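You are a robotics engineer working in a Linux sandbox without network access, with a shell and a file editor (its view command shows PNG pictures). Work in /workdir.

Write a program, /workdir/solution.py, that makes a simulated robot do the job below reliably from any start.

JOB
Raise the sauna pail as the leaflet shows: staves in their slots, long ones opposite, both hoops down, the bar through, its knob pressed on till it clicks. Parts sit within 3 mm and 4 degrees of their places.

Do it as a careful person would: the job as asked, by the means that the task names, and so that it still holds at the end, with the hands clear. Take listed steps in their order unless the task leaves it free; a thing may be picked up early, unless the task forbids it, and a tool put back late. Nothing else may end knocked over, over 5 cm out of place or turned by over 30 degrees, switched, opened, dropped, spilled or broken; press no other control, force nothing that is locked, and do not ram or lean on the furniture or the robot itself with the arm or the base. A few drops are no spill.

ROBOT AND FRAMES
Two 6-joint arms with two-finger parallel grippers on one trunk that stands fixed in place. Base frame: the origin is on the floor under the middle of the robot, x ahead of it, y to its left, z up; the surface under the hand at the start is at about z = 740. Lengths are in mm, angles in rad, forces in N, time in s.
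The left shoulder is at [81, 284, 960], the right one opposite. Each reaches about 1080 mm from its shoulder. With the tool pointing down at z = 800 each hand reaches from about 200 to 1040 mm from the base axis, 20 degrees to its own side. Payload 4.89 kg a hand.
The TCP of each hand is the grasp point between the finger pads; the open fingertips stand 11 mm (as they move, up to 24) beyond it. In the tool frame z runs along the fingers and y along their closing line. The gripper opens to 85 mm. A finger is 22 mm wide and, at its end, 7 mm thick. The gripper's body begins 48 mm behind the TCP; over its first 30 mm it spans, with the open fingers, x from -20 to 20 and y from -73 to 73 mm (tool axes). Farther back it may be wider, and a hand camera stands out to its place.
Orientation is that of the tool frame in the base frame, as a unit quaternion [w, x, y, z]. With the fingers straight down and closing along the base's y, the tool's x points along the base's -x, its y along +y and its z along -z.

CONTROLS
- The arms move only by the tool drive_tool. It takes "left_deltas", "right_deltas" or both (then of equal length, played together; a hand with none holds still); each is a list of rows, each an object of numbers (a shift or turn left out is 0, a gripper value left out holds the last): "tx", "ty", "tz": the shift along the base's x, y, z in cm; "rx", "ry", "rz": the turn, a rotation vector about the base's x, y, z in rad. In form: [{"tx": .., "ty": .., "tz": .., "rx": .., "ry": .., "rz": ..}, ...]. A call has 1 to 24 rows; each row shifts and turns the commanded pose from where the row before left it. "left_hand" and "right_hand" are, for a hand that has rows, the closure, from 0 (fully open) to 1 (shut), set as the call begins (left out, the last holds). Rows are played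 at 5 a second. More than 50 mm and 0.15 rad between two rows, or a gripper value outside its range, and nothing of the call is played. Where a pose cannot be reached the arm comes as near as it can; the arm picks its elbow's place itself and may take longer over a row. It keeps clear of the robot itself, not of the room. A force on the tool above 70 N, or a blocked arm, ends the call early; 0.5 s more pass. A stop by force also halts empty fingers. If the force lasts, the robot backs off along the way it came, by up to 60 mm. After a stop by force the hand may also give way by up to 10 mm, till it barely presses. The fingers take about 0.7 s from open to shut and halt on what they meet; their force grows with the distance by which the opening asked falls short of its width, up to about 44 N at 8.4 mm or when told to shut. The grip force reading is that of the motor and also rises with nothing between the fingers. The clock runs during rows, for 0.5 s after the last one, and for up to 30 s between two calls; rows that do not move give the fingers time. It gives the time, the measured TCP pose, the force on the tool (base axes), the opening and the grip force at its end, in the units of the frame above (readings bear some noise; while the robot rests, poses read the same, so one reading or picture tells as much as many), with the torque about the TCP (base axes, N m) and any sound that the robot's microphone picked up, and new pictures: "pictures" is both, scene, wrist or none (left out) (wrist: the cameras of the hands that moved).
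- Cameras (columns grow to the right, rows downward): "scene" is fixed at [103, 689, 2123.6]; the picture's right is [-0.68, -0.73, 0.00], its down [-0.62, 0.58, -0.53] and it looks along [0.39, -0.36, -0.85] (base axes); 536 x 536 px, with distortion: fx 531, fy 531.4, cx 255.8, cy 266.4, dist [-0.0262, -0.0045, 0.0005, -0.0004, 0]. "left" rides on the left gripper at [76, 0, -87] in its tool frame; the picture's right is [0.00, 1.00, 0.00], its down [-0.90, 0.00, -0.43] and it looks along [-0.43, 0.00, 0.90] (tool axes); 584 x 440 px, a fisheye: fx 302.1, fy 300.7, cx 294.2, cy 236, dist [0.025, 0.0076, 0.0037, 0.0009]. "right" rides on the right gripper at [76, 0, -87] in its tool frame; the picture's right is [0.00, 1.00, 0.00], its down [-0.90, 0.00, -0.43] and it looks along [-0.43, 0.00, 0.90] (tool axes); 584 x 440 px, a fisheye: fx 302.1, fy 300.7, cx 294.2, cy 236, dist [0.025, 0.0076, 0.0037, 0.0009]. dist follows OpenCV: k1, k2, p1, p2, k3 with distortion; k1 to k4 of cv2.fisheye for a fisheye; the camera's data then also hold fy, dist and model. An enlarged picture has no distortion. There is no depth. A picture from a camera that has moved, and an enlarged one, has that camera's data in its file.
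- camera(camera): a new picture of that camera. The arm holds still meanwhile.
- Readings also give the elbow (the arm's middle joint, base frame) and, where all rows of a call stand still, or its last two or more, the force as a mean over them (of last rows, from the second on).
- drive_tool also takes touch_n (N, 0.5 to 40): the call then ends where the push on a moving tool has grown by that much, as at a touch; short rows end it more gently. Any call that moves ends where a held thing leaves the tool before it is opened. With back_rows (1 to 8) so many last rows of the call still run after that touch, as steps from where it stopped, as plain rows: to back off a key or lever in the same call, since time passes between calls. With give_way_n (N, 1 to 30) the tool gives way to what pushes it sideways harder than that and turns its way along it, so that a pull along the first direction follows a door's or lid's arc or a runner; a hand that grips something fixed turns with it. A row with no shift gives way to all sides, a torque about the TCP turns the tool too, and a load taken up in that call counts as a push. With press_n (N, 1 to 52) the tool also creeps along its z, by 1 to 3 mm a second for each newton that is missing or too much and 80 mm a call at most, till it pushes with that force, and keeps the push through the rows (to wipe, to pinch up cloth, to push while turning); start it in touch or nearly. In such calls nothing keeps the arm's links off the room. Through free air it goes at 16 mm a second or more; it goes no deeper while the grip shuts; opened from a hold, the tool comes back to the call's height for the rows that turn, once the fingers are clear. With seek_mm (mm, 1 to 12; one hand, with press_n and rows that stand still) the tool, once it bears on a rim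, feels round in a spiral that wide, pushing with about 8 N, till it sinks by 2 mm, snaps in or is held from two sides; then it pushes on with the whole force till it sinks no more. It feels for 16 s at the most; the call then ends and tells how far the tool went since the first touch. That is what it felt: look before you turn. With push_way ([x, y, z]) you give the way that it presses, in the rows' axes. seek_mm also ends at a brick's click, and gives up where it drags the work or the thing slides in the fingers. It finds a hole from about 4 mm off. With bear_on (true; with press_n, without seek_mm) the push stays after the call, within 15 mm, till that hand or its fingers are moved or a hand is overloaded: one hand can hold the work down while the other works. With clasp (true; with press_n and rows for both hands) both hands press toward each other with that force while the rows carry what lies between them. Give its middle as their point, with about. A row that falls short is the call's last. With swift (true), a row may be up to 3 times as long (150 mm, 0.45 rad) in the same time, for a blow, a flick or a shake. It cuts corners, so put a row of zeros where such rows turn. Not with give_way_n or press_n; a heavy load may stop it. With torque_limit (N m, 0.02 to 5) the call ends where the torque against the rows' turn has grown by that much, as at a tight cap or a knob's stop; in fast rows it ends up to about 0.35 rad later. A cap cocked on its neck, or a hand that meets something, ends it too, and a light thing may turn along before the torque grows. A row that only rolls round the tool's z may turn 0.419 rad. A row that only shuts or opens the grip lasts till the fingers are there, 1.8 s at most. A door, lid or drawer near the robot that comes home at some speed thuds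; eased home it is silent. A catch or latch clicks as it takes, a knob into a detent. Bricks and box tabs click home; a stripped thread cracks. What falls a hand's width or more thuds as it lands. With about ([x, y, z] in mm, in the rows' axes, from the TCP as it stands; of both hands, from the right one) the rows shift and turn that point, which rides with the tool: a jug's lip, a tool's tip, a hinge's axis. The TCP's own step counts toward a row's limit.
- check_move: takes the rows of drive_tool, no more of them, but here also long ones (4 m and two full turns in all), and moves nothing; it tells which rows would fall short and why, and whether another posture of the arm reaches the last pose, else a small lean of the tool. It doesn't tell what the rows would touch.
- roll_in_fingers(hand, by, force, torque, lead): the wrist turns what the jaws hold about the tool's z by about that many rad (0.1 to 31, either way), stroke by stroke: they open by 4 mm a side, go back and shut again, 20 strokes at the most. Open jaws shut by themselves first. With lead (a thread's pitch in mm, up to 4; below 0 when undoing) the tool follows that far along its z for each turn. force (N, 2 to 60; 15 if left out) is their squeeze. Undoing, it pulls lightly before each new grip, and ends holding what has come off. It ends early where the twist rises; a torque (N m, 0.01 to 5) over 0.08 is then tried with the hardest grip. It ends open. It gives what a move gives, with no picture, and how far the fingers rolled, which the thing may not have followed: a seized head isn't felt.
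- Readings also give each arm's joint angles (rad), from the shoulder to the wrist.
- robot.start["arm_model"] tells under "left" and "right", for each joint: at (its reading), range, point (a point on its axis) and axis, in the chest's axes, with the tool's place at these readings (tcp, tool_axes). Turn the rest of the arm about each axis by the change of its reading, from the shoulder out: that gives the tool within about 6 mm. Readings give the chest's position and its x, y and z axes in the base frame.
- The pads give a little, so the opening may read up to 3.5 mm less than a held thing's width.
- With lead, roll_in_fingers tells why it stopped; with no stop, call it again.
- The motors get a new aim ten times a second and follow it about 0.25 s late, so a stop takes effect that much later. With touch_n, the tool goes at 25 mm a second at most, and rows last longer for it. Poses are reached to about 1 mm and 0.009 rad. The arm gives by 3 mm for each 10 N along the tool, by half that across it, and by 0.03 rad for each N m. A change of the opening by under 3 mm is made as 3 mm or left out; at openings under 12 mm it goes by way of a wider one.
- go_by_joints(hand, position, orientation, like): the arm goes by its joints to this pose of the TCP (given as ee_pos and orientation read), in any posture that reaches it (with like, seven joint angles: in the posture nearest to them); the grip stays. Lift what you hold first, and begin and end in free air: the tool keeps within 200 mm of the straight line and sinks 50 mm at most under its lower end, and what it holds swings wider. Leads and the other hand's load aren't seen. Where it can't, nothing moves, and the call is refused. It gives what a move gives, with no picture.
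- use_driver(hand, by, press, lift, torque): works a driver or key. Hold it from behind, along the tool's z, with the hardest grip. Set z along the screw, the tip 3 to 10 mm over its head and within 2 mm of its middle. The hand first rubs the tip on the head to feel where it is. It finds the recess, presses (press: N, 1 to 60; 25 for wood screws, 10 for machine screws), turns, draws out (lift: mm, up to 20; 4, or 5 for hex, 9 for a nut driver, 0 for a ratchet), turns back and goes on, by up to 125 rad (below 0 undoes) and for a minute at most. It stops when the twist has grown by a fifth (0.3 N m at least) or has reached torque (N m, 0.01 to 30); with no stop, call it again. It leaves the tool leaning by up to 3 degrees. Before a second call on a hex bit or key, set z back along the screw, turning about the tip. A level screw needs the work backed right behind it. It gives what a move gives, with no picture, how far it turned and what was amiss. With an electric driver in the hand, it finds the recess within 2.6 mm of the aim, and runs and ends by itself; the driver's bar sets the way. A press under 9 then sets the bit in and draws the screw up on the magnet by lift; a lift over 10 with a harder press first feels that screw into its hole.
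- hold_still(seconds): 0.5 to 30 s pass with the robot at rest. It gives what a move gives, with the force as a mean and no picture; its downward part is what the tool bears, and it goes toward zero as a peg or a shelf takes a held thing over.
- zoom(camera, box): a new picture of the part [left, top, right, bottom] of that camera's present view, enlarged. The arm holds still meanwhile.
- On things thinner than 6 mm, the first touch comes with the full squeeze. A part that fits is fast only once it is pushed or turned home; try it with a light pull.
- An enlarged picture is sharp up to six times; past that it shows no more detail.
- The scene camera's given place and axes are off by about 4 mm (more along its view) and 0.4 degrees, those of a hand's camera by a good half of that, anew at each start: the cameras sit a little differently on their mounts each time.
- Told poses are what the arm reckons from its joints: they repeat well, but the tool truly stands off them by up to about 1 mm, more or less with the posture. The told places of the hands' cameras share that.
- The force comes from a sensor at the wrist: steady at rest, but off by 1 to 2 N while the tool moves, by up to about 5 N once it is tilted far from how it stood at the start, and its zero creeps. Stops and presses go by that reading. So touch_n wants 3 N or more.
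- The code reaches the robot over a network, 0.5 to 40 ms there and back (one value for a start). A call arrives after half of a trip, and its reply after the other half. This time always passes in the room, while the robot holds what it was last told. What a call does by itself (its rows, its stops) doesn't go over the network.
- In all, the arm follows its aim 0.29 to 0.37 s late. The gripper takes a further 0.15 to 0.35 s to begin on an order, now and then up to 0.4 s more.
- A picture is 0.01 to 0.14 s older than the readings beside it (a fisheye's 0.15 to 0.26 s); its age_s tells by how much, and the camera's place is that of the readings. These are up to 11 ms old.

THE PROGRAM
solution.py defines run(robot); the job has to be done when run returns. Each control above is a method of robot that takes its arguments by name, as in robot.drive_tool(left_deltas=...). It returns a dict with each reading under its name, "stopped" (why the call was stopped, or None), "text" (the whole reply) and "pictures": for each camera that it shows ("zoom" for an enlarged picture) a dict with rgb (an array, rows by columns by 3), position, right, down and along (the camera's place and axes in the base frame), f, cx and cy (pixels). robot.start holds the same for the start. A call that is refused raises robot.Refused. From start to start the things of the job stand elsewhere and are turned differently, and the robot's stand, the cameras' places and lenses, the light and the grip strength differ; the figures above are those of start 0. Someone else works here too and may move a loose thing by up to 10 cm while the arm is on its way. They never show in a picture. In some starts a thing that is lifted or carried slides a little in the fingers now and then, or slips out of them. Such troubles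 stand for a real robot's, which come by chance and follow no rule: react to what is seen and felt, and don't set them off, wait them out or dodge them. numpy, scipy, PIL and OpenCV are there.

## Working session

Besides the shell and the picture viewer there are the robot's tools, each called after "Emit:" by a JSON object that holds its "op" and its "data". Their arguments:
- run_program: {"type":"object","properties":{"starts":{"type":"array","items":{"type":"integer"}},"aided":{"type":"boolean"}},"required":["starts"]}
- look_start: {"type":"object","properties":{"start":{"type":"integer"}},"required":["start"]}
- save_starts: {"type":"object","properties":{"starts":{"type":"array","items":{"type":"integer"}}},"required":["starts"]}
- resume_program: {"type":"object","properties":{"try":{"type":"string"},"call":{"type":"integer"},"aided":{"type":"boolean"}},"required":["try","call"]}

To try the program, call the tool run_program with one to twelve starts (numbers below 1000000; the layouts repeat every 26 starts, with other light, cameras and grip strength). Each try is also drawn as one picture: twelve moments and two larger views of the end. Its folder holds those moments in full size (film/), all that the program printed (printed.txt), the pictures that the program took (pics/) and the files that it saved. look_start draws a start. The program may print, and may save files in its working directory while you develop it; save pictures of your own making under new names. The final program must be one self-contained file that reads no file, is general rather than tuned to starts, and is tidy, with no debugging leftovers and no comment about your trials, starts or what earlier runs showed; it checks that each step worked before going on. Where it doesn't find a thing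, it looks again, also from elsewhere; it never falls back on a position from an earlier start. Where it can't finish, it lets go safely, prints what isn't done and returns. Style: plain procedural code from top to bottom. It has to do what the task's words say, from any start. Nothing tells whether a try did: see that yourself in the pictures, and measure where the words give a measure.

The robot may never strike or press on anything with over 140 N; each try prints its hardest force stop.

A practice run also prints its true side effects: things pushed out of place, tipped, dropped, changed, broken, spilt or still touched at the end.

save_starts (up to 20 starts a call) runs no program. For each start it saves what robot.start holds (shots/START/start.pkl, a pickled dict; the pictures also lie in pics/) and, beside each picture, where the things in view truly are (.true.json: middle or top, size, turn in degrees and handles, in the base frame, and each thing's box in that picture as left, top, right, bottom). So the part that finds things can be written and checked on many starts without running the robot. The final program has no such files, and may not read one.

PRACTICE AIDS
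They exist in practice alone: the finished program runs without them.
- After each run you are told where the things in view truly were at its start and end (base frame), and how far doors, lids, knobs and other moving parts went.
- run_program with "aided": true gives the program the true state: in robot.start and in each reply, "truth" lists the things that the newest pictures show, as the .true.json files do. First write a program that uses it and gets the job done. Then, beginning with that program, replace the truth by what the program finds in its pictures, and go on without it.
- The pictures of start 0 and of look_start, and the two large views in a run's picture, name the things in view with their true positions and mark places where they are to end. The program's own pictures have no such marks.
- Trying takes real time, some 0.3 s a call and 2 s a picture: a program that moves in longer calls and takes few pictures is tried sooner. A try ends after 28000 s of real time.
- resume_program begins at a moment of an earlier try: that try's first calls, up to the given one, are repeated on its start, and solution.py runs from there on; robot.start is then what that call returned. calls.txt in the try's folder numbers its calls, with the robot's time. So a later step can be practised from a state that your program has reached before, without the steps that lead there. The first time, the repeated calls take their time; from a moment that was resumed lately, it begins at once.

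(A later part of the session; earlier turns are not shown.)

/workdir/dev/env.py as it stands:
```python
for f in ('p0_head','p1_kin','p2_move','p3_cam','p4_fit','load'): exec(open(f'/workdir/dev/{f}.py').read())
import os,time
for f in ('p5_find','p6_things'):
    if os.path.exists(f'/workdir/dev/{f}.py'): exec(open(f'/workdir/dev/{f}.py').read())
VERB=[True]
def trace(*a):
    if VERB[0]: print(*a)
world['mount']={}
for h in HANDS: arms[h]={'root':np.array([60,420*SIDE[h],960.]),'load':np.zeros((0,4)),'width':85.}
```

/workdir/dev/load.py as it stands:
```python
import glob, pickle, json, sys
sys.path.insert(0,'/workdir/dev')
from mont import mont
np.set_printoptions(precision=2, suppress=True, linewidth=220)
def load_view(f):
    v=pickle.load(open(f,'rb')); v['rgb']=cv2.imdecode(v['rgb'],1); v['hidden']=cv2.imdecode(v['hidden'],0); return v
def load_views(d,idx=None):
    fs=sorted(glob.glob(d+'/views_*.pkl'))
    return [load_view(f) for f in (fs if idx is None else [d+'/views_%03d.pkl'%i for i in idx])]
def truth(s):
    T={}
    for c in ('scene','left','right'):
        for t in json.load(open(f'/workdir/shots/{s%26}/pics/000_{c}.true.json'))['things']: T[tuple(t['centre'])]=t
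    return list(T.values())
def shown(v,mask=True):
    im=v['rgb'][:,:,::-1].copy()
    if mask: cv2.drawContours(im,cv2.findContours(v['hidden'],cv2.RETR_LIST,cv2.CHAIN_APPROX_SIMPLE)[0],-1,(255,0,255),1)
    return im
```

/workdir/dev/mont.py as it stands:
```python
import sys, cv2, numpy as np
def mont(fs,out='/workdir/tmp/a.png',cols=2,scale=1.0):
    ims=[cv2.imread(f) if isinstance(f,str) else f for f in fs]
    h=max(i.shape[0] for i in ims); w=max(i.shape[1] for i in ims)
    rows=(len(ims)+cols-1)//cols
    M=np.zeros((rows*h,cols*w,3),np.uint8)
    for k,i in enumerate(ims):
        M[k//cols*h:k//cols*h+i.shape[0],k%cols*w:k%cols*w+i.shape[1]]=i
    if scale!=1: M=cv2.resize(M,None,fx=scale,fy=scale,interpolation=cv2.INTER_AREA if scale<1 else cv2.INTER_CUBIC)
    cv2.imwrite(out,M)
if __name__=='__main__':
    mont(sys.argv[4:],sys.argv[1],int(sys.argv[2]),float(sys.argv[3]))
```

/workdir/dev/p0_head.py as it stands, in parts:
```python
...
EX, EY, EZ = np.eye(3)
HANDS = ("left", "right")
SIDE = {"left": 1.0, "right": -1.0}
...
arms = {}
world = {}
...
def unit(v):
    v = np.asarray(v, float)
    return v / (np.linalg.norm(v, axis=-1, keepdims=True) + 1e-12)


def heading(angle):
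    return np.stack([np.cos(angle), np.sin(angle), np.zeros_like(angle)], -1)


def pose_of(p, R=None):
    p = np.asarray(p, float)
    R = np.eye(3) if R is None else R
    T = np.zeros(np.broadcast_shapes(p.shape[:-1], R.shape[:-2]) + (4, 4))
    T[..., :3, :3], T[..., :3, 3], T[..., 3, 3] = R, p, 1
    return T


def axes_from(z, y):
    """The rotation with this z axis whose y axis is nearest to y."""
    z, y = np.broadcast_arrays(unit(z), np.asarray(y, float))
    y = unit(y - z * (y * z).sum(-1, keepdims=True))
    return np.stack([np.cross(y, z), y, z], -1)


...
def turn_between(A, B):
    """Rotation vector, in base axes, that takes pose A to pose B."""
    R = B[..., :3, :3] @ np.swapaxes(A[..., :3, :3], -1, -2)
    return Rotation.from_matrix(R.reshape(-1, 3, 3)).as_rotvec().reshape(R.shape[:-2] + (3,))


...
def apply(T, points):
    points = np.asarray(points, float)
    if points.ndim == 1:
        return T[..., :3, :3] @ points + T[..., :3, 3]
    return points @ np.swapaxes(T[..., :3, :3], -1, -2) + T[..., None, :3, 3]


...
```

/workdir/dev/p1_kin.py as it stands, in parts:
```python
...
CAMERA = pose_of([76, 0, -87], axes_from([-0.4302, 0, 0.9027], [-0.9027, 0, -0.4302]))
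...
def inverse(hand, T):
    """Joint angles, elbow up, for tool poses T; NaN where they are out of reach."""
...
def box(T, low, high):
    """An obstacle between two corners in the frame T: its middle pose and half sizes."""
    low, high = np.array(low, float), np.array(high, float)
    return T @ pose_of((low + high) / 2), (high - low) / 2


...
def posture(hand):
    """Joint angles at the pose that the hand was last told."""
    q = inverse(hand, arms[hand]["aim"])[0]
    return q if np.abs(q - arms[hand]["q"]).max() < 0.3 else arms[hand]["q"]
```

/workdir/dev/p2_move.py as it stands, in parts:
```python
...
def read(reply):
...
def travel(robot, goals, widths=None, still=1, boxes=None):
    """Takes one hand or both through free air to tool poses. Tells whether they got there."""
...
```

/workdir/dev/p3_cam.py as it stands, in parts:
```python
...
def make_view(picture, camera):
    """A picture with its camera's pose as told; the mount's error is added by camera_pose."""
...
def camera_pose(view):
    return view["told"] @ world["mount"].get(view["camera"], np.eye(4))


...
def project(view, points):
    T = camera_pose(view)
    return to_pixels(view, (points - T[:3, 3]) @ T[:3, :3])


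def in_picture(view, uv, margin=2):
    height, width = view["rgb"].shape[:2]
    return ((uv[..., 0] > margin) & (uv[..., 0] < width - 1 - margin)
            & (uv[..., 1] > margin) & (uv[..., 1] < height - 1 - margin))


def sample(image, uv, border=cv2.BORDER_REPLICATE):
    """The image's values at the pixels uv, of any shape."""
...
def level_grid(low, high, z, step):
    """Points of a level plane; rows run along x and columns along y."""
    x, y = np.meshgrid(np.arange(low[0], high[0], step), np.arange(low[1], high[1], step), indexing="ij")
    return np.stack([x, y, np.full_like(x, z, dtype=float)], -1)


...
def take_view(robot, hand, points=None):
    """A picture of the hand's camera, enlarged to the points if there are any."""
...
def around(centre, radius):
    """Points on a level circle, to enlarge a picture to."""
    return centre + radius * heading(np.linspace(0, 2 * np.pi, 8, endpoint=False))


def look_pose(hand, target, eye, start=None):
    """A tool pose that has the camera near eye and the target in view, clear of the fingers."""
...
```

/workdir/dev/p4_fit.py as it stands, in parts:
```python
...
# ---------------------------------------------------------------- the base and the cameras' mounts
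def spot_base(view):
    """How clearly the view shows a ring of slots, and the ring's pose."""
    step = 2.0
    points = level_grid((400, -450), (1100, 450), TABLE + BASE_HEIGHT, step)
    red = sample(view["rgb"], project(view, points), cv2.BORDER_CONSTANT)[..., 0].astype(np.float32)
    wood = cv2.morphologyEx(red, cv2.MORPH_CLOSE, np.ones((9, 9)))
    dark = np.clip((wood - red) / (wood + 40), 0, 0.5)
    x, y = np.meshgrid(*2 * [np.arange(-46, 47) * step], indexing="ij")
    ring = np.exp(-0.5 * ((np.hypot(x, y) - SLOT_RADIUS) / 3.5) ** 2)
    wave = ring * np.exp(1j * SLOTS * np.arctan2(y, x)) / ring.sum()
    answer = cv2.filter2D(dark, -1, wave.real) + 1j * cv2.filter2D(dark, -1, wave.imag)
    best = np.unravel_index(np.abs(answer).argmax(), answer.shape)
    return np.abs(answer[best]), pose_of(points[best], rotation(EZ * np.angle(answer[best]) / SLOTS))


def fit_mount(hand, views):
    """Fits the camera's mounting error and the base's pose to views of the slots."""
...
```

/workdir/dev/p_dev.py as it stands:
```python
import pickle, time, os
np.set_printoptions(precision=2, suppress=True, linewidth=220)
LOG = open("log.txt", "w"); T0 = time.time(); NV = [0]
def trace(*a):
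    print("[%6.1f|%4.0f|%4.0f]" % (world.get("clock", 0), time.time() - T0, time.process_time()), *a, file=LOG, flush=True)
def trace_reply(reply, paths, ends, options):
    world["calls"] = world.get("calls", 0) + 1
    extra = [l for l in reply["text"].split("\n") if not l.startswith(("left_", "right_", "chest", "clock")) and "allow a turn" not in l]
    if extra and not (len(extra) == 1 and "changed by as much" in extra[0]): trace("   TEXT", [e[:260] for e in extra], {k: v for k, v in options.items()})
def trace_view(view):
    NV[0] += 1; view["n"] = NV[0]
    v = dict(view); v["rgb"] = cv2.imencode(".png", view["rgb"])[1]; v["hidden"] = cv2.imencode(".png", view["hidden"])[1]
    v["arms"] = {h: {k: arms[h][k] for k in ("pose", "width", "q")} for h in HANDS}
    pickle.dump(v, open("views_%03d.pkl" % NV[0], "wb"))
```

```bash
cd /workdir/dev; python3 - <<'E'
s=open('p4_fit.py').read()
i=s.rindex('def spot_base(view):')
if s.count('def spot_base')>1: s=s[:i]
open('p4_fit.py','w').write(s)
print(s.count('def spot_base'))
s=open('e5.py').read()
print(s[:200])
E
cat > e6.py <<'E'
def obstacles():
    return [box(pose_of(world['base'][:3,3]),(165,-330,-20),(450,330,250)),box(pose_of(world['base'][:3,3]),(-300,-700,-20),(500,700,130))]
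def run(robot):
    world['mount']={}
    for hand in HANDS:
        arms[hand]={'load':np.zeros((0,4)),'lens':make_view(robot.start['pictures'][hand],hand),
                    'root':np.array(robot.start['arm_model'][hand]['point'][0])+[0,0,960]}
    read(robot.start)
    for hand in HANDS: arms[hand]['aim']=arms[hand]['pose']
    world['base']=max((spot_base(arms[h]['lens']) for h in HANDS),key=lambda a:a[0])[1]
    B=world['base'][:3,3]; tags=[]
    for k,(x,y) in enumerate(((-90,-160),(190,-160),(190,160),(-90,160))):
        C={h:B+[x,SIDE[h]*320+y,-10] for h in HANDS}
        for a in (np.pi,np.pi/3,-np.pi/3):
            goals={h:look_pose(h,C[h],C[h]+140*heading(a)+[0,0,400]) for h in HANDS}
            ok=travel(robot,goals,still=2)
            trace(ok,[(goals[h]@CAMERA)[:3,3]-C[h] for h in HANDS])
            for h in HANDS:
                take_view(robot,h,around(C[h],215)); tags.append(('survey',h,k,C[h]))
    for h in HANDS:
        q=inverse(h,pose_of(B+[-60,SIDE[h]*60,150],axes_from(-EZ,EY)))[0]
        for k,(roll,off) in enumerate(((-2.3,(0,0)),(-0.8,(-170,0)),(-0.8,(0,0)),(0.8,(0,0)),(0.8,(-30,170)),(2.3,(0,0)))):
            q[5]=roll
            T=look_pose(h,B,B+[off[0],SIDE[h]*off[1],260 if off==(0,0) else 230],start=q)
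            ok=travel(robot,{h:T},still=2); trace(h,ok,(T@CAMERA)[:3,3]-B,T[:3,2],posture(h))
            take_view(robot,h,around(B,102)); tags.append(('calib',h))
    pickle.dump((world,tags),open('world.pkl','wb'))
E
cat p0_head.py p_dev.py p1_kin.py p2_move.py p3_cam.py p4_fit.py e6.py > ../solution.py
```

```text
1
def spot_base(view):
    step = 2.0
    points = level_grid((400, -450), (1100, 450), TABLE + BASE_HEIGHT, step)
    red = sample(view["rgb"], project(view, points), cv2.BORDER_CONSTANT)[..., 0].astyp
```

Emit:
{"op": "run_program", "data": {"starts": [0,1,2,4,7,9,14,15,19,23]}}

```text
start 0: the program ran to its end; ended at 71 s after 61 calls; force stops 0; side effects: none; picture: runs/010_start0/film.png
truly, at the start (base frame, mm): long stave middle [666.0, -106.0, 767.0], turned 95.0 degrees; short stave middle [739.0, -305.0, 747.0], turned 9.0 degrees; short stave middle [793.0, -315.0, 769.0], turned -155.0 degrees; short stave middle [921.0, 165.0, 747.0], turned 151.0 degrees; short stave middle [661.0, -398.0, 747.0], turned -125.0 degrees; short stave middle [831.0, 104.0, 771.0], turned -12.0 degrees; short stave middle [636.0, -27.0, 747.0], turned -96.0 degrees; short stave middle [929.0, -325.0, 747.0], turned 110.0 degrees; long stave middle [897.0, 234.0, 747.0], turned 19.0 degrees; short stave middle [944.0, 627.0, 747.0], turned -36.0 degrees; short stave middle [995.0, 343.0, 747.0], turned 173.0 degrees; short stave middle [954.0, 480.0, 747.0], turned -56.0 degrees; short stave middle [703.0, 475.0, 747.0], turned 15.0 degrees; short stave middle [903.0, 615.0, 747.0], turned -134.0 degrees; short stave middle [666.0, 539.0, 747.0], turned -108.0 degrees; short stave middle [895.0, 33.0, 747.0], turned -43.0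 degrees
truly, at the end (base frame, mm): long stave middle [666.0, -106.0, 767.0], turned 95.0 degrees; short stave middle [739.0, -305.0, 747.0], turned 9.0 degrees; short stave middle [793.0, -315.0, 769.0], turned -155.0 degrees; short stave middle [921.0, 165.0, 747.0], turned 151.0 degrees; short stave middle [661.0, -398.0, 747.0], turned -125.0 degrees; short stave middle [831.0, 104.0, 771.0], turned -12.0 degrees; short stave middle [636.0, -27.0, 747.0], turned -96.0 degrees; short stave middle [929.0, -325.0, 747.0], turned 110.0 degrees; long stave middle [897.0, 234.0, 747.0], turned 19.0 degrees; short stave middle [944.0, 627.0, 747.0], turned -36.0 degrees; short stave middle [995.0, 343.0, 747.0], turned 173.0 degrees; short stave middle [954.0, 480.0, 747.0], turned -56.0 degrees; short stave middle [703.0, 475.0, 747.0], turned 15.0 degrees; short stave middle [903.0, 615.0, 747.0], turned -134.0 degrees; short stave middle [666.0, 539.0, 747.0], turned -108.0 degrees; short stave middle [895.0, 33.0, 747.0], turned -43.0 degrees

start 1: the program ran to its end; ended at 77 s after 61 calls; force stops 0; side effects: none; picture: runs/010_start1/film.png
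truly, at the start (base frame, mm): long stave middle [760.0, -291.0, 764.0], turned 90.0 degrees; short stave middle [823.0, -396.0, 769.0], turned -9.0 degrees; short stave middle [786.0, -640.0, 747.0], turned -117.0 degrees; short stave middle [868.0, -186.0, 747.0], turned 26.0 degrees; short stave middle [729.0, -266.0, 764.0], turned -73.0 degrees; short stave middle [528.0, -271.0, 747.0], turned 96.0 degrees; short stave middle [901.0, -503.0, 747.0], turned 13.0 degrees; short stave middle [873.0, -341.0, 747.0], turned 10.0 degrees; long stave middle [811.0, 415.0, 747.0], turned -36.0 degrees; short stave middle [911.0, 150.0, 747.0], turned -47.0 degrees; short stave middle [722.0, -18.0, 752.0], turned 91.0 degrees; short stave middle [878.0, -5.0, 747.0], turned 168.0 degrees; short stave middle [1022.0, 188.0, 747.0], turned -21.0 degrees; short stave middle [557.0, 359.0, 747.0], turned -139.0 degrees; short stave middle [671.0, 25.0, 747.0], turned 0.0 degrees; short stave middle [732.0, 332.0, 747.0], turned 134.0 degrees
truly, at the end (base frame, mm): long stave middle [760.0, -291.0, 764.0], turned 90.0 degrees; short stave middle [823.0, -396.0, 769.0], turned -9.0 degrees; short stave middle [786.0, -640.0, 747.0], turned -117.0 degrees; short stave middle [868.0, -186.0, 747.0], turned 26.0 degrees; short stave middle [729.0, -266.0, 764.0], turned -73.0 degrees; short stave middle [528.0, -271.0, 747.0], turned 96.0 degrees; short stave middle [901.0, -503.0, 747.0], turned 13.0 degrees; short stave middle [873.0, -341.0, 747.0], turned 10.0 degrees; long stave middle [811.0, 415.0, 747.0], turned -36.0 degrees; short stave middle [911.0, 150.0, 747.0], turned -47.0 degrees; short stave middle [722.0, -18.0, 752.0], turned 91.0 degrees; short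 stave middle [878.0, -5.0, 747.0], turned 168.0 degrees; short stave middle [1022.0, 188.0, 747.0], turned -21.0 degrees; short stave middle [557.0, 359.0, 747.0], turned -139.0 degrees; short stave middle [671.0, 25.0, 747.0], turned 0.0 degrees; short stave middle [732.0, 332.0, 747.0], turned 134.0 degrees

start 2: the program ran to its end; ended at 72 s after 61 calls; force stops 0; side effects: none; picture: runs/010_start2/film.png
truly, at the start (base frame, mm): long stave middle [610.0, -458.0, 751.0], turned 161.0 degrees; short stave middle [664.0, -464.0, 747.0], turned -77.0 degrees; short stave middle [816.0, -430.0, 769.0], turned 92.0 degrees; short stave middle [524.0, -426.0, 748.0], turned 155.0 degrees; short stave middle [882.0, -491.0, 747.0], turned -72.0 degrees; short stave middle [912.0, -329.0, 747.0], turned -84.0 degrees; short stave middle [547.0, -531.0, 747.0], turned -104.0 degrees; short stave middle [894.0, -140.0, 747.0], turned 163.0 degrees; long stave middle [900.0, 247.0, 747.0], turned 34.0 degrees; short stave middle [759.0, 466.0, 747.0], turned -10.0 degrees; short stave middle [903.0, 47.0, 747.0], turned -81.0 degrees; short stave middle [812.0, 92.0, 747.0], turned -89.0 degrees; short stave middle [649.0, 416.0, 747.0], turned 83.0 degrees; short stave middle [755.0, 273.0, 808.0], turned 180.0 degrees; short stave middle [960.0, 386.0, 747.0], turned -67.0 degrees; short stave middle [830.0, 18.0, 758.0], turned -154.0 degrees
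truly, at the end (base frame, mm): long stave middle [610.0, -458.0, 751.0], turned 161.0 degrees; short stave middle [664.0, -464.0, 747.0], turned -77.0 degrees; short stave middle [816.0, -430.0, 769.0], turned 92.0 degrees; short stave middle [524.0, -426.0, 748.0], turned 155.0 degrees; short stave middle [882.0, -491.0, 747.0], turned -72.0 degrees; short stave middle [912.0, -329.0, 747.0], turned -84.0 degrees; short stave middle [547.0, -531.0, 747.0], turned -104.0 degrees; short stave middle [894.0, -140.0, 747.0], turned 163.0 degrees; long stave middle [900.0, 247.0, 747.0], turned 34.0 degrees; short stave middle [759.0, 466.0, 747.0], turned -10.0 degrees; short stave middle [903.0, 47.0, 747.0], turned -81.0 degrees; short stave middle [812.0, 92.0, 747.0], turned -89.0 degrees; short stave middle [649.0, 416.0, 747.0], turned 83.0 degrees; short stave middle [755.0, 273.0, 808.0], turned 180.0 degrees; short stave middle [960.0, 386.0, 747.0], turned -67.0 degrees; short stave middle [830.0, 18.0, 758.0], turned -154.0 degrees

start 4: the program ran to its end; ended at 72 s after 61 calls; force stops 0; side effects: none; picture: runs/010_start4/film.png
truly, at the start (base frame, mm): long stave middle [865.0, -209.0, 747.0], turned -139.0 degrees; short stave middle [643.0, -386.0, 747.0], turned 177.0 degrees; short stave middle [843.0, -452.0, 747.0], turned -111.0 degrees; short stave middle [813.0, -85.0, 761.0], turned -101.0 degrees; short stave middle [902.0, -404.0, 747.0], turned -156.0 degrees; short stave middle [928.0, -217.0, 747.0], turned -137.0 degrees; short stave middle [671.0, -257.0, 757.0], turned -32.0 degrees; short stave middle [776.0, -85.0, 747.0], turned -87.0 degrees; long stave middle [623.0, 204.0, 755.0], turned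 -125.0 degrees; short stave middle [853.0, 126.0, 747.0], turned 5.0 degrees; short stave middle [785.0, -58.0, 761.0], turned 98.0 degrees; short stave middle [933.0, 349.0, 747.0], turned -29.0 degrees; short stave middle [580.0, 204.0, 748.0], turned -116.0 degrees; short stave middle [816.0, 306.0, 769.0], turned 68.0 degrees; short stave middle [815.0, 231.0, 769.0], turned 0.0 degrees; short stave middle [478.0, 109.0, 747.0], turned 33.0 degrees
truly, at the end (base frame, mm): long stave middle [865.0, -209.0, 747.0], turned -139.0 degrees; short stave middle [643.0, -386.0, 747.0], turned 177.0 degrees; short stave middle [843.0, -452.0, 747.0], turned -111.0 degrees; short stave middle [813.0, -85.0, 761.0], turned -101.0 degrees; short stave middle [902.0, -404.0, 747.0], turned -156.0 degrees; short stave middle [928.0, -217.0, 747.0], turned -137.0 degrees; short stave middle [671.0, -257.0, 757.0], turned -32.0 degrees; short stave middle [776.0, -85.0, 747.0], turned -87.0 degrees; long stave middle [623.0, 204.0, 755.0], turned -125.0 degrees; short stave middle [853.0, 126.0, 747.0], turned 5.0 degrees; short stave middle [785.0, -58.0, 761.0], turned 98.0 degrees; short stave middle [933.0, 349.0, 747.0], turned -29.0 degrees; short stave middle [580.0, 204.0, 748.0], turned -116.0 degrees; short stave middle [816.0, 306.0, 769.0], turned 68.0 degrees; short stave middle [815.0, 231.0, 769.0], turned 0.0 degrees; short stave middle [478.0, 109.0, 747.0], turned 33.0 degrees

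start 7: the program ran to its end; ended at 71 s after 61 calls; force stops 0; side effects: none; picture: runs/010_start7/film.png
truly, at the start (base frame, mm): long stave middle [867.0, -62.0, 776.0], turned 114.0 degrees; short stave middle [566.0, -323.0, 747.0], turned 172.0 degrees; short stave middle [854.0, -81.0, 765.0], turned -66.0 degrees; short stave middle [770.0, -76.0, 747.0], turned 22.0 degrees; short stave middle [690.0, -319.0, 747.0], turned 37.0 degrees; short stave middle [879.0, -64.0, 747.0], turned -7.0 degrees; short stave middle [756.0, -474.0, 747.0], turned 170.0 degrees; short stave middle [649.0, -495.0, 747.0], turned 103.0 degrees; long stave middle [798.0, 272.0, 769.0], turned 66.0 degrees; short stave middle [786.0, 548.0, 747.0], turned 22.0 degrees; short stave middle [652.0, 462.0, 747.0], turned -17.0 degrees; short stave middle [864.0, 83.0, 747.0], turned 48.0 degrees; short stave middle [770.0, 179.0, 750.0], turned 170.0 degrees; short stave middle [819.0, 427.0, 769.0], turned 89.0 degrees; short stave middle [884.0, 203.0, 747.0], turned -168.0 degrees; short stave middle [832.0, 174.0, 757.0], turned 158.0 degrees
truly, at the end (base frame, mm): long stave middle [867.0, -62.0, 776.0], turned 114.0 degrees; short stave middle [566.0, -323.0, 747.0], turned 172.0 degrees; short stave middle [854.0, -81.0, 765.0], turned -66.0 degrees; short stave middle [770.0, -76.0, 747.0], turned 22.0 degrees; short stave middle [690.0, -319.0, 747.0], turned 37.0 degrees; short stave middle [879.0, -64.0, 747.0], turned -7.0 degrees; short stave middle [756.0, -474.0, 747.0], turned 170.0 degrees; short stave middle [649.0, -495.0, 747.0], turned 103.0 degrees; long stave middle [798.0, 272.0, 769.0], turned 66.0 degrees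; short stave middle [786.0, 548.0, 747.0], turned 22.0 degrees; short stave middle [652.0, 462.0, 747.0], turned -17.0 degrees; short stave middle [864.0, 83.0, 747.0], turned 48.0 degrees; short stave middle [770.0, 179.0, 750.0], turned 170.0 degrees; short stave middle [819.0, 427.0, 769.0], turned 89.0 degrees; short stave middle [884.0, 203.0, 747.0], turned -168.0 degrees; short stave middle [832.0, 174.0, 757.0], turned 158.0 degrees

start 9: the program ran to its end; ended at 70 s after 61 calls; force stops 0; side effects: none; picture: runs/010_start9/film.png
truly, at the start (base frame, mm): long stave middle [691.0, -365.0, 754.0], turned -96.0 degrees; short stave middle [725.0, -513.0, 747.0], turned -96.0 degrees; short stave middle [771.0, -126.0, 754.0], turned 91.0 degrees; short stave middle [927.0, -89.0, 747.0], turned -45.0 degrees; short stave middle [944.0, -157.0, 747.0], turned -100.0 degrees; short stave middle [697.0, -420.0, 747.0], turned -124.0 degrees; short stave middle [891.0, -489.0, 747.0], turned 165.0 degrees; short stave middle [1010.0, -316.0, 747.0], turned 56.0 degrees; long stave middle [680.0, 249.0, 762.0], turned 27.0 degrees; short stave middle [849.0, 132.0, 747.0], turned -86.0 degrees; short stave middle [894.0, 52.0, 747.0], turned -158.0 degrees; short stave middle [671.0, 413.0, 747.0], turned 66.0 degrees; short stave middle [1006.0, 280.0, 747.0], turned 115.0 degrees; short stave middle [870.0, 143.0, 761.0], turned 94.0 degrees; short stave middle [947.0, 482.0, 747.0], turned 9.0 degrees; short stave middle [955.0, 368.0, 747.0], turned -58.0 degrees
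truly, at the end (base frame, mm): long stave middle [691.0, -365.0, 754.0], turned -96.0 degrees; short stave middle [725.0, -513.0, 747.0], turned -96.0 degrees; short stave middle [771.0, -126.0, 754.0], turned 91.0 degrees; short stave middle [927.0, -89.0, 747.0], turned -45.0 degrees; short stave middle [944.0, -157.0, 747.0], turned -100.0 degrees; short stave middle [697.0, -420.0, 747.0], turned -124.0 degrees; short stave middle [891.0, -489.0, 747.0], turned 165.0 degrees; short stave middle [1010.0, -316.0, 747.0], turned 56.0 degrees; long stave middle [680.0, 249.0, 762.0], turned 27.0 degrees; short stave middle [849.0, 132.0, 747.0], turned -86.0 degrees; short stave middle [894.0, 52.0, 747.0], turned -158.0 degrees; short stave middle [671.0, 413.0, 747.0], turned 66.0 degrees; short stave middle [1006.0, 280.0, 747.0], turned 115.0 degrees; short stave middle [870.0, 143.0, 761.0], turned 94.0 degrees; short stave middle [947.0, 482.0, 747.0], turned 9.0 degrees; short stave middle [955.0, 368.0, 747.0], turned -58.0 degrees

start 14: the program ran to its end; ended at 71 s after 61 calls; force stops 0; side effects: none; picture: runs/010_start14/film.png
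truly, at the start (base frame, mm): long stave middle [840.0, -52.0, 755.0], turned -141.0 degrees; short stave middle [661.0, -396.0, 747.0], turned 6.0 degrees; short stave middle [642.0, -508.0, 747.0], turned -170.0 degrees; short stave middle [859.0, 14.0, 747.0], turned 38.0 degrees; short stave middle [952.0, -433.0, 747.0], turned -119.0 degrees; short stave middle [928.0, -3.0, 747.0], turned -97.0 degrees; short stave middle [878.0, -199.0, 747.0], turned -156.0 degrees; short stave middle [889.0, -388.0, 747.0], turned 175.0 degrees; long stave middle [901.0, 444.0, 747.0], turned 110.0 degrees; short stave middle [908.0, 358.0, 747.0], turned -144.0 degrees; short stave middle [648.0, 209.0, 766.0], turned 165.0 degrees; short stave middle [862.0, 75.0, 747.0], turned -140.0 degrees; short stave middle [638.0, 447.0, 758.0], turned -48.0 degrees; short stave middle [915.0, 280.0, 747.0], turned 159.0 degrees; short stave middle [738.0, 439.0, 801.0], turned 38.0 degrees; short stave middle [616.0, 462.0, 747.0], turned 131.0 degrees
truly, at the end (base frame, mm): long stave middle [840.0, -52.0, 755.0], turned -141.0 degrees; short stave middle [661.0, -396.0, 747.0], turned 6.0 degrees; short stave middle [642.0, -508.0, 747.0], turned -170.0 degrees; short stave middle [859.0, 14.0, 747.0], turned 38.0 degrees; short stave middle [952.0, -433.0, 747.0], turned -119.0 degrees; short stave middle [928.0, -3.0, 747.0], turned -97.0 degrees; short stave middle [878.0, -199.0, 747.0], turned -156.0 degrees; short stave middle [889.0, -388.0, 747.0], turned 175.0 degrees; long stave middle [901.0, 444.0, 747.0], turned 110.0 degrees; short stave middle [908.0, 358.0, 747.0], turned -144.0 degrees; short stave middle [648.0, 209.0, 766.0], turned 165.0 degrees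; short stave middle [862.0, 75.0, 747.0], turned -140.0 degrees; short stave middle [638.0, 447.0, 758.0], turned -48.0 degrees; short stave middle [915.0, 280.0, 747.0], turned 159.0 degrees; short stave middle [738.0, 439.0, 801.0], turned 38.0 degrees; short stave middle [616.0, 462.0, 747.0], turned 131.0 degrees

start 15: the program ran to its end; ended at 70 s after 61 calls; force stops 0; side effects: none; picture: runs/010_start15/film.png
truly, at the start (base frame, mm): long stave middle [658.0, -376.0, 765.0], turned -173.0 degrees; short stave middle [906.0, -152.0, 747.0], turned -138.0 degrees; short stave middle [665.0, -420.0, 748.0], turned -98.0 degrees; short stave middle [936.0, -291.0, 747.0], turned -164.0 degrees; short stave middle [952.0, -433.0, 747.0], turned 169.0 degrees; short stave middle [898.0, -550.0, 755.0], turned 140.0 degrees; short stave middle [629.0, -418.0, 763.0], turned -150.0 degrees; short stave middle [936.0, -574.0, 747.0], turned -39.0 degrees; long stave middle [982.0, 362.0, 747.0], turned 144.0 degrees; short stave middle [959.0, 237.0, 756.0], turned -162.0 degrees; short stave middle [933.0, 60.0, 747.0], turned -171.0 degrees; short stave middle [630.0, 407.0, 747.0], turned 57.0 degrees; short stave middle [821.0, 87.0, 747.0], turned -93.0 degrees; short stave middle [834.0, 387.0, 801.0], turned 53.0 degrees; short stave middle [757.0, 450.0, 747.0], turned -169.0 degrees; short stave middle [805.0, 141.0, 808.0], turned 180.0 degrees
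truly, at the end (base frame, mm): long stave middle [658.0, -376.0, 765.0], turned -173.0 degrees; short stave middle [906.0, -152.0, 747.0], turned -138.0 degrees; short stave middle [665.0, -420.0, 748.0], turned -98.0 degrees; short stave middle [936.0, -291.0, 747.0], turned -164.0 degrees; short stave middle [952.0, -433.0, 747.0], turned 169.0 degrees; short stave middle [898.0, -550.0, 755.0], turned 140.0 degrees; short stave middle [629.0, -418.0, 763.0], turned -150.0 degrees; short stave middle [936.0, -574.0, 747.0], turned -39.0 degrees; long stave middle [982.0, 362.0, 747.0], turned 144.0 degrees; short stave middle [959.0, 237.0, 756.0], turned -162.0 degrees; short stave middle [933.0, 60.0, 747.0], turned -171.0 degrees; short stave middle [630.0, 407.0, 747.0], turned 57.0 degrees; short stave middle [821.0, 87.0, 747.0], turned -93.0 degrees; short stave middle [834.0, 387.0, 801.0], turned 53.0 degrees; short stave middle [757.0, 450.0, 747.0], turned -169.0 degrees; short stave middle [805.0, 141.0, 808.0], turned 180.0 degrees

start 19: the program ran to its end; ended at 75 s after 61 calls; force stops 0; side effects: none; picture: runs/010_start19/film.png
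truly, at the start (base frame, mm): long stave middle [932.0, -402.0, 747.0], turned 153.0 degrees; short stave middle [856.0, -104.0, 752.0], turned 180.0 degrees; short stave middle [893.0, -492.0, 760.0], turned 167.0 degrees; short stave middle [874.0, -217.0, 747.0], turned -170.0 degrees; short stave middle [639.0, -530.0, 747.0], turned -69.0 degrees; short stave middle [869.0, -449.0, 747.0], turned -175.0 degrees; short stave middle [806.0, -595.0, 747.0], turned -112.0 degrees; short stave middle [735.0, -237.0, 747.0], turned -72.0 degrees; long stave middle [669.0, 338.0, 747.0], turned -57.0 degrees; short stave middle [615.0, 54.0, 747.0], turned -108.0 degrees; short stave middle [920.0, 390.0, 754.0], turned 20.0 degrees; short stave middle [622.0, 140.0, 764.0], turned -73.0 degrees; short stave middle [804.0, 6.0, 759.0], turned 51.0 degrees; short stave middle [847.0, 371.0, 747.0], turned 122.0 degrees; short stave middle [673.0, 427.0, 747.0], turned -118.0 degrees; short stave middle [702.0, 81.0, 747.0], turned 171.0 degrees
truly, at the end (base frame, mm): long stave middle [932.0, -402.0, 747.0], turned 153.0 degrees; short stave middle [856.0, -104.0, 752.0], turned 180.0 degrees; short stave middle [893.0, -492.0, 760.0], turned 167.0 degrees; short stave middle [874.0, -217.0, 747.0], turned -170.0 degrees; short stave middle [639.0, -530.0, 747.0], turned -69.0 degrees; short stave middle [869.0, -449.0, 747.0], turned -175.0 degrees; short stave middle [806.0, -595.0, 747.0], turned -112.0 degrees; short stave middle [735.0, -237.0, 747.0], turned -72.0 degrees; long stave middle [669.0, 338.0, 747.0], turned -57.0 degrees; short stave middle [615.0, 54.0, 747.0], turned -108.0 degrees; short stave middle [920.0, 390.0, 754.0], turned 20.0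 degrees; short stave middle [622.0, 140.0, 764.0], turned -73.0 degrees; short stave middle [804.0, 6.0, 759.0], turned 51.0 degrees; short stave middle [847.0, 371.0, 747.0], turned 122.0 degrees; short stave middle [673.0, 427.0, 747.0], turned -118.0 degrees; short stave middle [702.0, 81.0, 747.0], turned 171.0 degrees

start 23: the program ran to its end; ended at 73 s after 61 calls; force stops 0; side effects: none; picture: runs/010_start23/film.png
truly, at the start (base frame, mm): long stave middle [934.0, -349.0, 753.0], turned 114.0 degrees; short stave middle [980.0, -481.0, 748.0], turned -42.0 degrees; short stave middle [621.0, -492.0, 747.0], turned -103.0 degrees; short stave middle [612.0, -219.0, 747.0], turned 95.0 degrees; short stave middle [789.0, -603.0, 747.0], turned -56.0 degrees; short stave middle [908.0, -465.0, 762.0], turned 0.0 degrees; short stave middle [642.0, -636.0, 747.0], turned -151.0 degrees; short stave middle [761.0, -237.0, 751.0], turned 82.0 degrees; long stave middle [945.0, 380.0, 751.0], turned -69.0 degrees; short stave middle [894.0, -98.0, 747.0], turned -180.0 degrees; short stave middle [1080.0, 258.0, 758.0], turned 79.0 degrees; short stave middle [827.0, 408.0, 747.0], turned 17.0 degrees; short stave middle [1048.0, 294.0, 747.0], turned 71.0 degrees; short stave middle [625.0, 352.0, 747.0], turned 21.0 degrees; short stave middle [850.0, 13.0, 747.0], turned -112.0 degrees; short stave middle [938.0, 153.0, 747.0], turned -23.0 degrees
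truly, at the end (base frame, mm): long stave middle [934.0, -349.0, 753.0], turned 114.0 degrees; short stave middle [980.0, -481.0, 748.0], turned -42.0 degrees; short stave middle [621.0, -492.0, 747.0], turned -103.0 degrees; short stave middle [612.0, -219.0, 747.0], turned 95.0 degrees; short stave middle [789.0, -603.0, 747.0], turned -56.0 degrees; short stave middle [908.0, -465.0, 762.0], turned 0.0 degrees; short stave middle [642.0, -636.0, 747.0], turned -151.0 degrees; short stave middle [761.0, -237.0, 751.0], turned 82.0 degrees; long stave middle [945.0, 380.0, 751.0], turned -69.0 degrees; short stave middle [894.0, -98.0, 747.0], turned -180.0 degrees; short stave middle [1080.0, 258.0, 758.0], turned 79.0 degrees; short stave middle [827.0, 408.0, 747.0], turned 17.0 degrees; short stave middle [1048.0, 294.0, 747.0], turned 71.0 degrees; short stave middle [625.0, 352.0, 747.0], turned 21.0 degrees; short stave middle [850.0, 13.0, 747.0], turned -112.0 degrees; short stave middle [938.0, 153.0, 747.0], turned -23.0 degrees
```

```bash
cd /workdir
cat >> dev/load.py <<'E'
SV=[0,1,2,4,7,9,14,15,19,23]
def load_run(s,calib=True):
    d=f'/workdir/runs/010_start{s}'; w,tags=pickle.load(open(d+'/world.pkl','rb')); V=load_views(d)
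    world.clear(); world.update(w); world['mount']={}
    if calib and os.path.exists(d+'/calib.pkl'): world.update(pickle.load(open(d+'/calib.pkl','rb')))
    return V,tags
E
cat > tmp/m.py <<'E'
exec(open('/workdir/dev/env.py').read())
VERB[0]=False
for s in SV:
    V,tags=load_run(s,False); t=time.time(); B={}
    for h in HANDS:
        vs=[v for v,g in zip(V,tags) if g==('calib',h)]
        for it in range(2):
            B[h]=fit_mount(h,vs); m=world['mount'][h]
        print(s,h,B[h][:3,3],turn_between(np.eye(4),B[h])*1000,m[:3,3],turn_between(np.eye(4),m)*1000,round(time.time()-t,1))
    pickle.dump({'mount':world['mount'],'bases':B,'base':pose_of((B['left']+B['right'])[:3,3]/2)},open(f'runs/010_start{s}/calib.pkl','wb'))
E
python3 tmp/m.py; head -12 runs/010_start0/log.txt | cut -c1-150
```

```text
0 left [760.25  99.96 764.15] [ 0.52  0.43 -2.03] [-0.31  0.16 -1.32] [-1.02  0.53  0.06] 0.5
0 right [760.14  99.66 763.69] [-0.46  0.55 -0.05] [-1.21  0.96 -1.28] [ 0.45  0.93 -1.48] 1.0
1 left [ 710.29 -150.43  764.4 ] [0.   0.78 0.29] [ 1.01 -0.33  0.64] [-1.13  3.09  2.  ] 0.4
1 right [ 709.66 -148.96  763.79] [0.01 0.75 5.33] [1.37 1.29 1.56] [ 0.05  2.86 -2.23] 0.8
2 left [710.63 -50.19 764.6 ] [-0.15  0.16 -1.15] [-0.08  1.28  0.4 ] [-0.32  1.9   1.11] 0.4
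2 right [710.72 -49.96 763.63] [-0.38 -0.31  2.06] [ 0.01 -0.67  2.89] [0.92 1.95 0.64] 0.8
4 left [709.95  49.56 763.8 ] [ 0.09  1.62 -3.  ] [ 0.04 -0.12 -0.5 ] [-3.14 -1.82  0.98] 0.4
4 right [709.42  49.45 763.86] [-0.24  1.16 -1.8 ] [2.15 0.69 2.89] [-3.2   0.47 -1.27] 0.8
7 left [708.99  49.62 763.98] [ 0.54  1.05 -1.46] [-2.69 -0.39 -1.89] [ 1.34 -3.29  0.35] 0.4
7 right [709.77  49.91 763.53] [-0.34  0.81  0.74] [-0.61 -0.11  1.49] [-2.38  0.05  3.04] 0.8
9 left [760.04   0.49 764.81] [ 0.71  0.15 -2.28] [-1.69  2.25 -1.94] [-2.72 -1.49 -4.62] 0.4
9 right [759.82  -0.65 763.79] [-1.2   0.89  0.18] [-0.61  2.18 -2.58] [-4.82 -3.11  2.39] 0.8
14 left [709.99  -0.94 763.77] [ 0.41  0.33 -0.37] [ 0.48  2.1  -0.35] [-2.16 -1.2   0.87] 0.4
14 right [710.25  -0.27 763.94] [0.06 0.5  1.24] [-0.69  0.16  2.54] [-0.63 -1.65 -0.01] 0.8
15 left [761.68 -49.8  764.59] [0.47 0.84 5.48] [-1.2   2.18 -0.49] [-2.18 -2.06  0.89] 0.6
15 right [759.92 -51.39 763.83] [-0.24  1.22 -0.34] [ 0.82 -0.9  -5.7 ] [-0.48  3.16  1.91] 1.0
19 left [ 710.2  -101.04  763.95] [-0.19  0.87  1.18] [-0.3   4.19  0.24] [-2.19 -1.73  2.66] 0.4
19 right [709.81 -99.78 763.43] [ 0.24  0.12 -0.23] [ 0.26 -0.4   3.42] [-2.7  -3.14 -0.87] 0.8
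23 left [ 760.13 -100.    764.48] [ 0.28  0.46 -0.91] [-1.54  0.73  2.26] [-0.94  0.28  0.51] 0.5
23 right [760.79 -99.92 763.84] [ 0.51 -0.46 -0.05] [-1.91 -1.52  1.79] [ 1.58 -0.94 -3.57] 1.0
[   1.8|   1|   1] True [array([-140.,    0.,  400.]), array([-140.,    0.,  400.])]
[   4.6|   5|   1] True [array([ 70.  , 121.24, 400.  ]), array([ 70.  , 121.24, 400.  ])]
[   7.1|   8|   1] True [array([  70.  , -121.24,  400.  ]), array([  70.  , -121.24,  400.  ])]
[   8.9|  12|   1] True [array([-140.,    0.,  400.]), array([-140.,    0.,  400.])]
[  12.4|  15|   1] True [array([  0.06, 124.07, 400.  ]), array([-38.48, 103.02, 400.  ])]
[  14.3|  19|   1] True [array([   2.82, -101.56,  400.  ]), array([   0.25, -115.34,  400.  ])]
[  16.6|  23|   1] True [array([-140.,    0.,  400.]), array([-140.,    0.,  400.])]
[  19.2|  27|   1] True [array([  2.82, 101.56, 400.  ]), array([-73.03,  49.54, 400.  ])]
[  21.0|  31|   2] True [array([  35.03, -122.66,  400.  ]), array([   2.07, -138.14,  400.  ])]
[  23.6|  36|   2] True [array([-140.,    0.,  400.]), array([-140.,    0.,  400.])]
[  26.0|  40|   2] True [array([ 70.  , 121.24, 400.  ]), array([ 70.  , 121.24, 400.  ])]
[  28.2|  45|   2] True [array([  70.  , -121.24,  400.  ]), array([  70.  , -121.24,  400.  ])]
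```

```bash
cd /workdir; cat > tmp/m.py <<'E'
exec(open('/workdir/dev/env.py').read())
V,tags=load_run(7)
mont([shown(V[i]) for i in (6,8,10,13,15,17)],cols=3,scale=0.9)
E
python3 tmp/m.py
```

```text
(no output)
```

View /workdir/tmp/a.png

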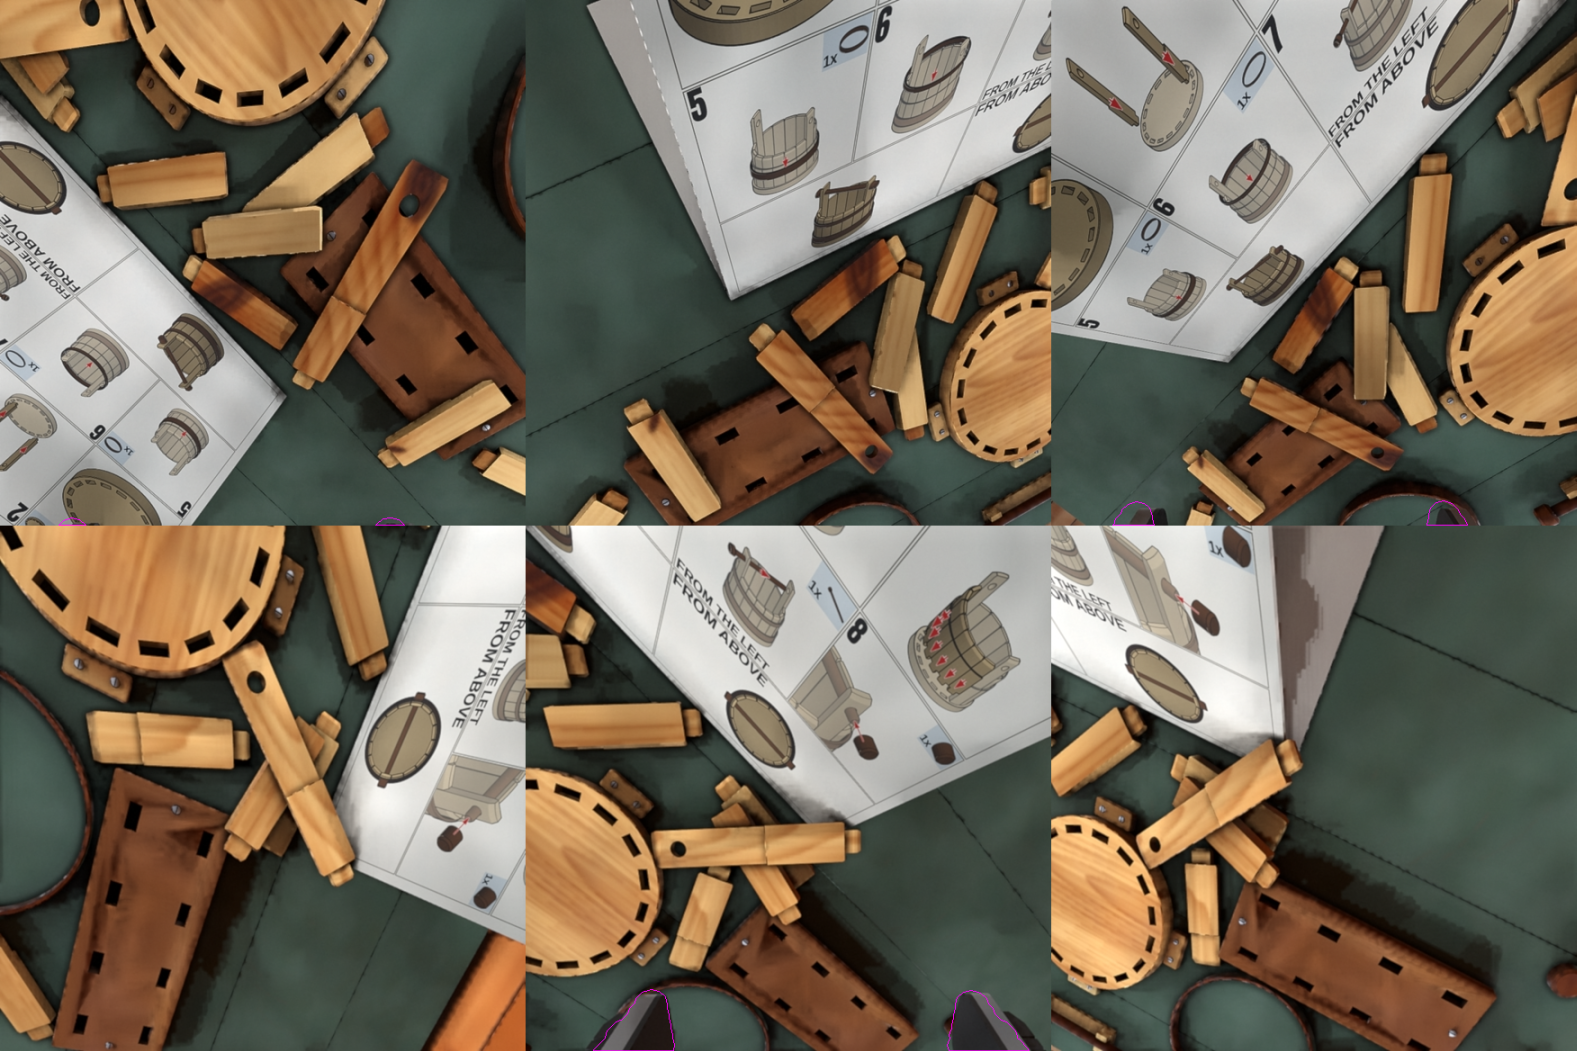

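```bash
cd /workdir; cat >> dev/load.py <<'E'
def ortho(V,low,high,z,step,T=None,best=False):
    P=level_grid(low,high,z,step)
    if T is not None: P=apply(T,P.reshape(-1,3)).reshape(P.shape)
    acc=np.zeros(P.shape,np.float32); W=np.zeros(P.shape[:2],np.float32)
    for v in V:
        uv=project(v,P); c=camera_pose(v); ok=in_picture(v,uv)&(sample(v['hidden'],uv)==0)&((P-c[:3,3])@c[:3,2]>30)
        w=ok*(unit(c[:3,3]-P)[...,2]**(200 if best else 4)+1e-30)
        acc+=w[...,None]*sample(v['rgb'],uv); W+=w
    return (acc/(W[...,None]+1e-37))[::-1,::-1,::-1].astype(np.uint8).copy()
def ticks(im,low,high,step,every=20):
    for x in range(int(np.ceil(low[0]/every))*every,int(high[0]),every):
        r=im.shape[0]-1-int(round((x-low[0])/step)); cv2.putText(im,str(x),(0,r+4),0,.35,(255,255,255))
        for y in range(int(np.ceil(low[1]/every))*every,int(high[1]),every):
            c=im.shape[1]-1-int(round((y-low[1])/step)); cv2.circle(im,(c,r),1,(255,255,0),-1); cv2.putText(im,str(y),(c-10,10),0,.35,(255,255,255))
    return im
E
cat > tmp/m.py <<'E'
exec(open('/workdir/dev/env.py').read())
V,tags=load_run(23)
B=pose_of([760,-100,0])
a=ticks(ortho(V[:24],(-240,-560),(260,560),762,0.7,B,True),(-240,-560),(260,560),.7,50)
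cv2.imwrite('tmp/a.png',a)
E
python3 tmp/m.py
```

```text
(no output)
```

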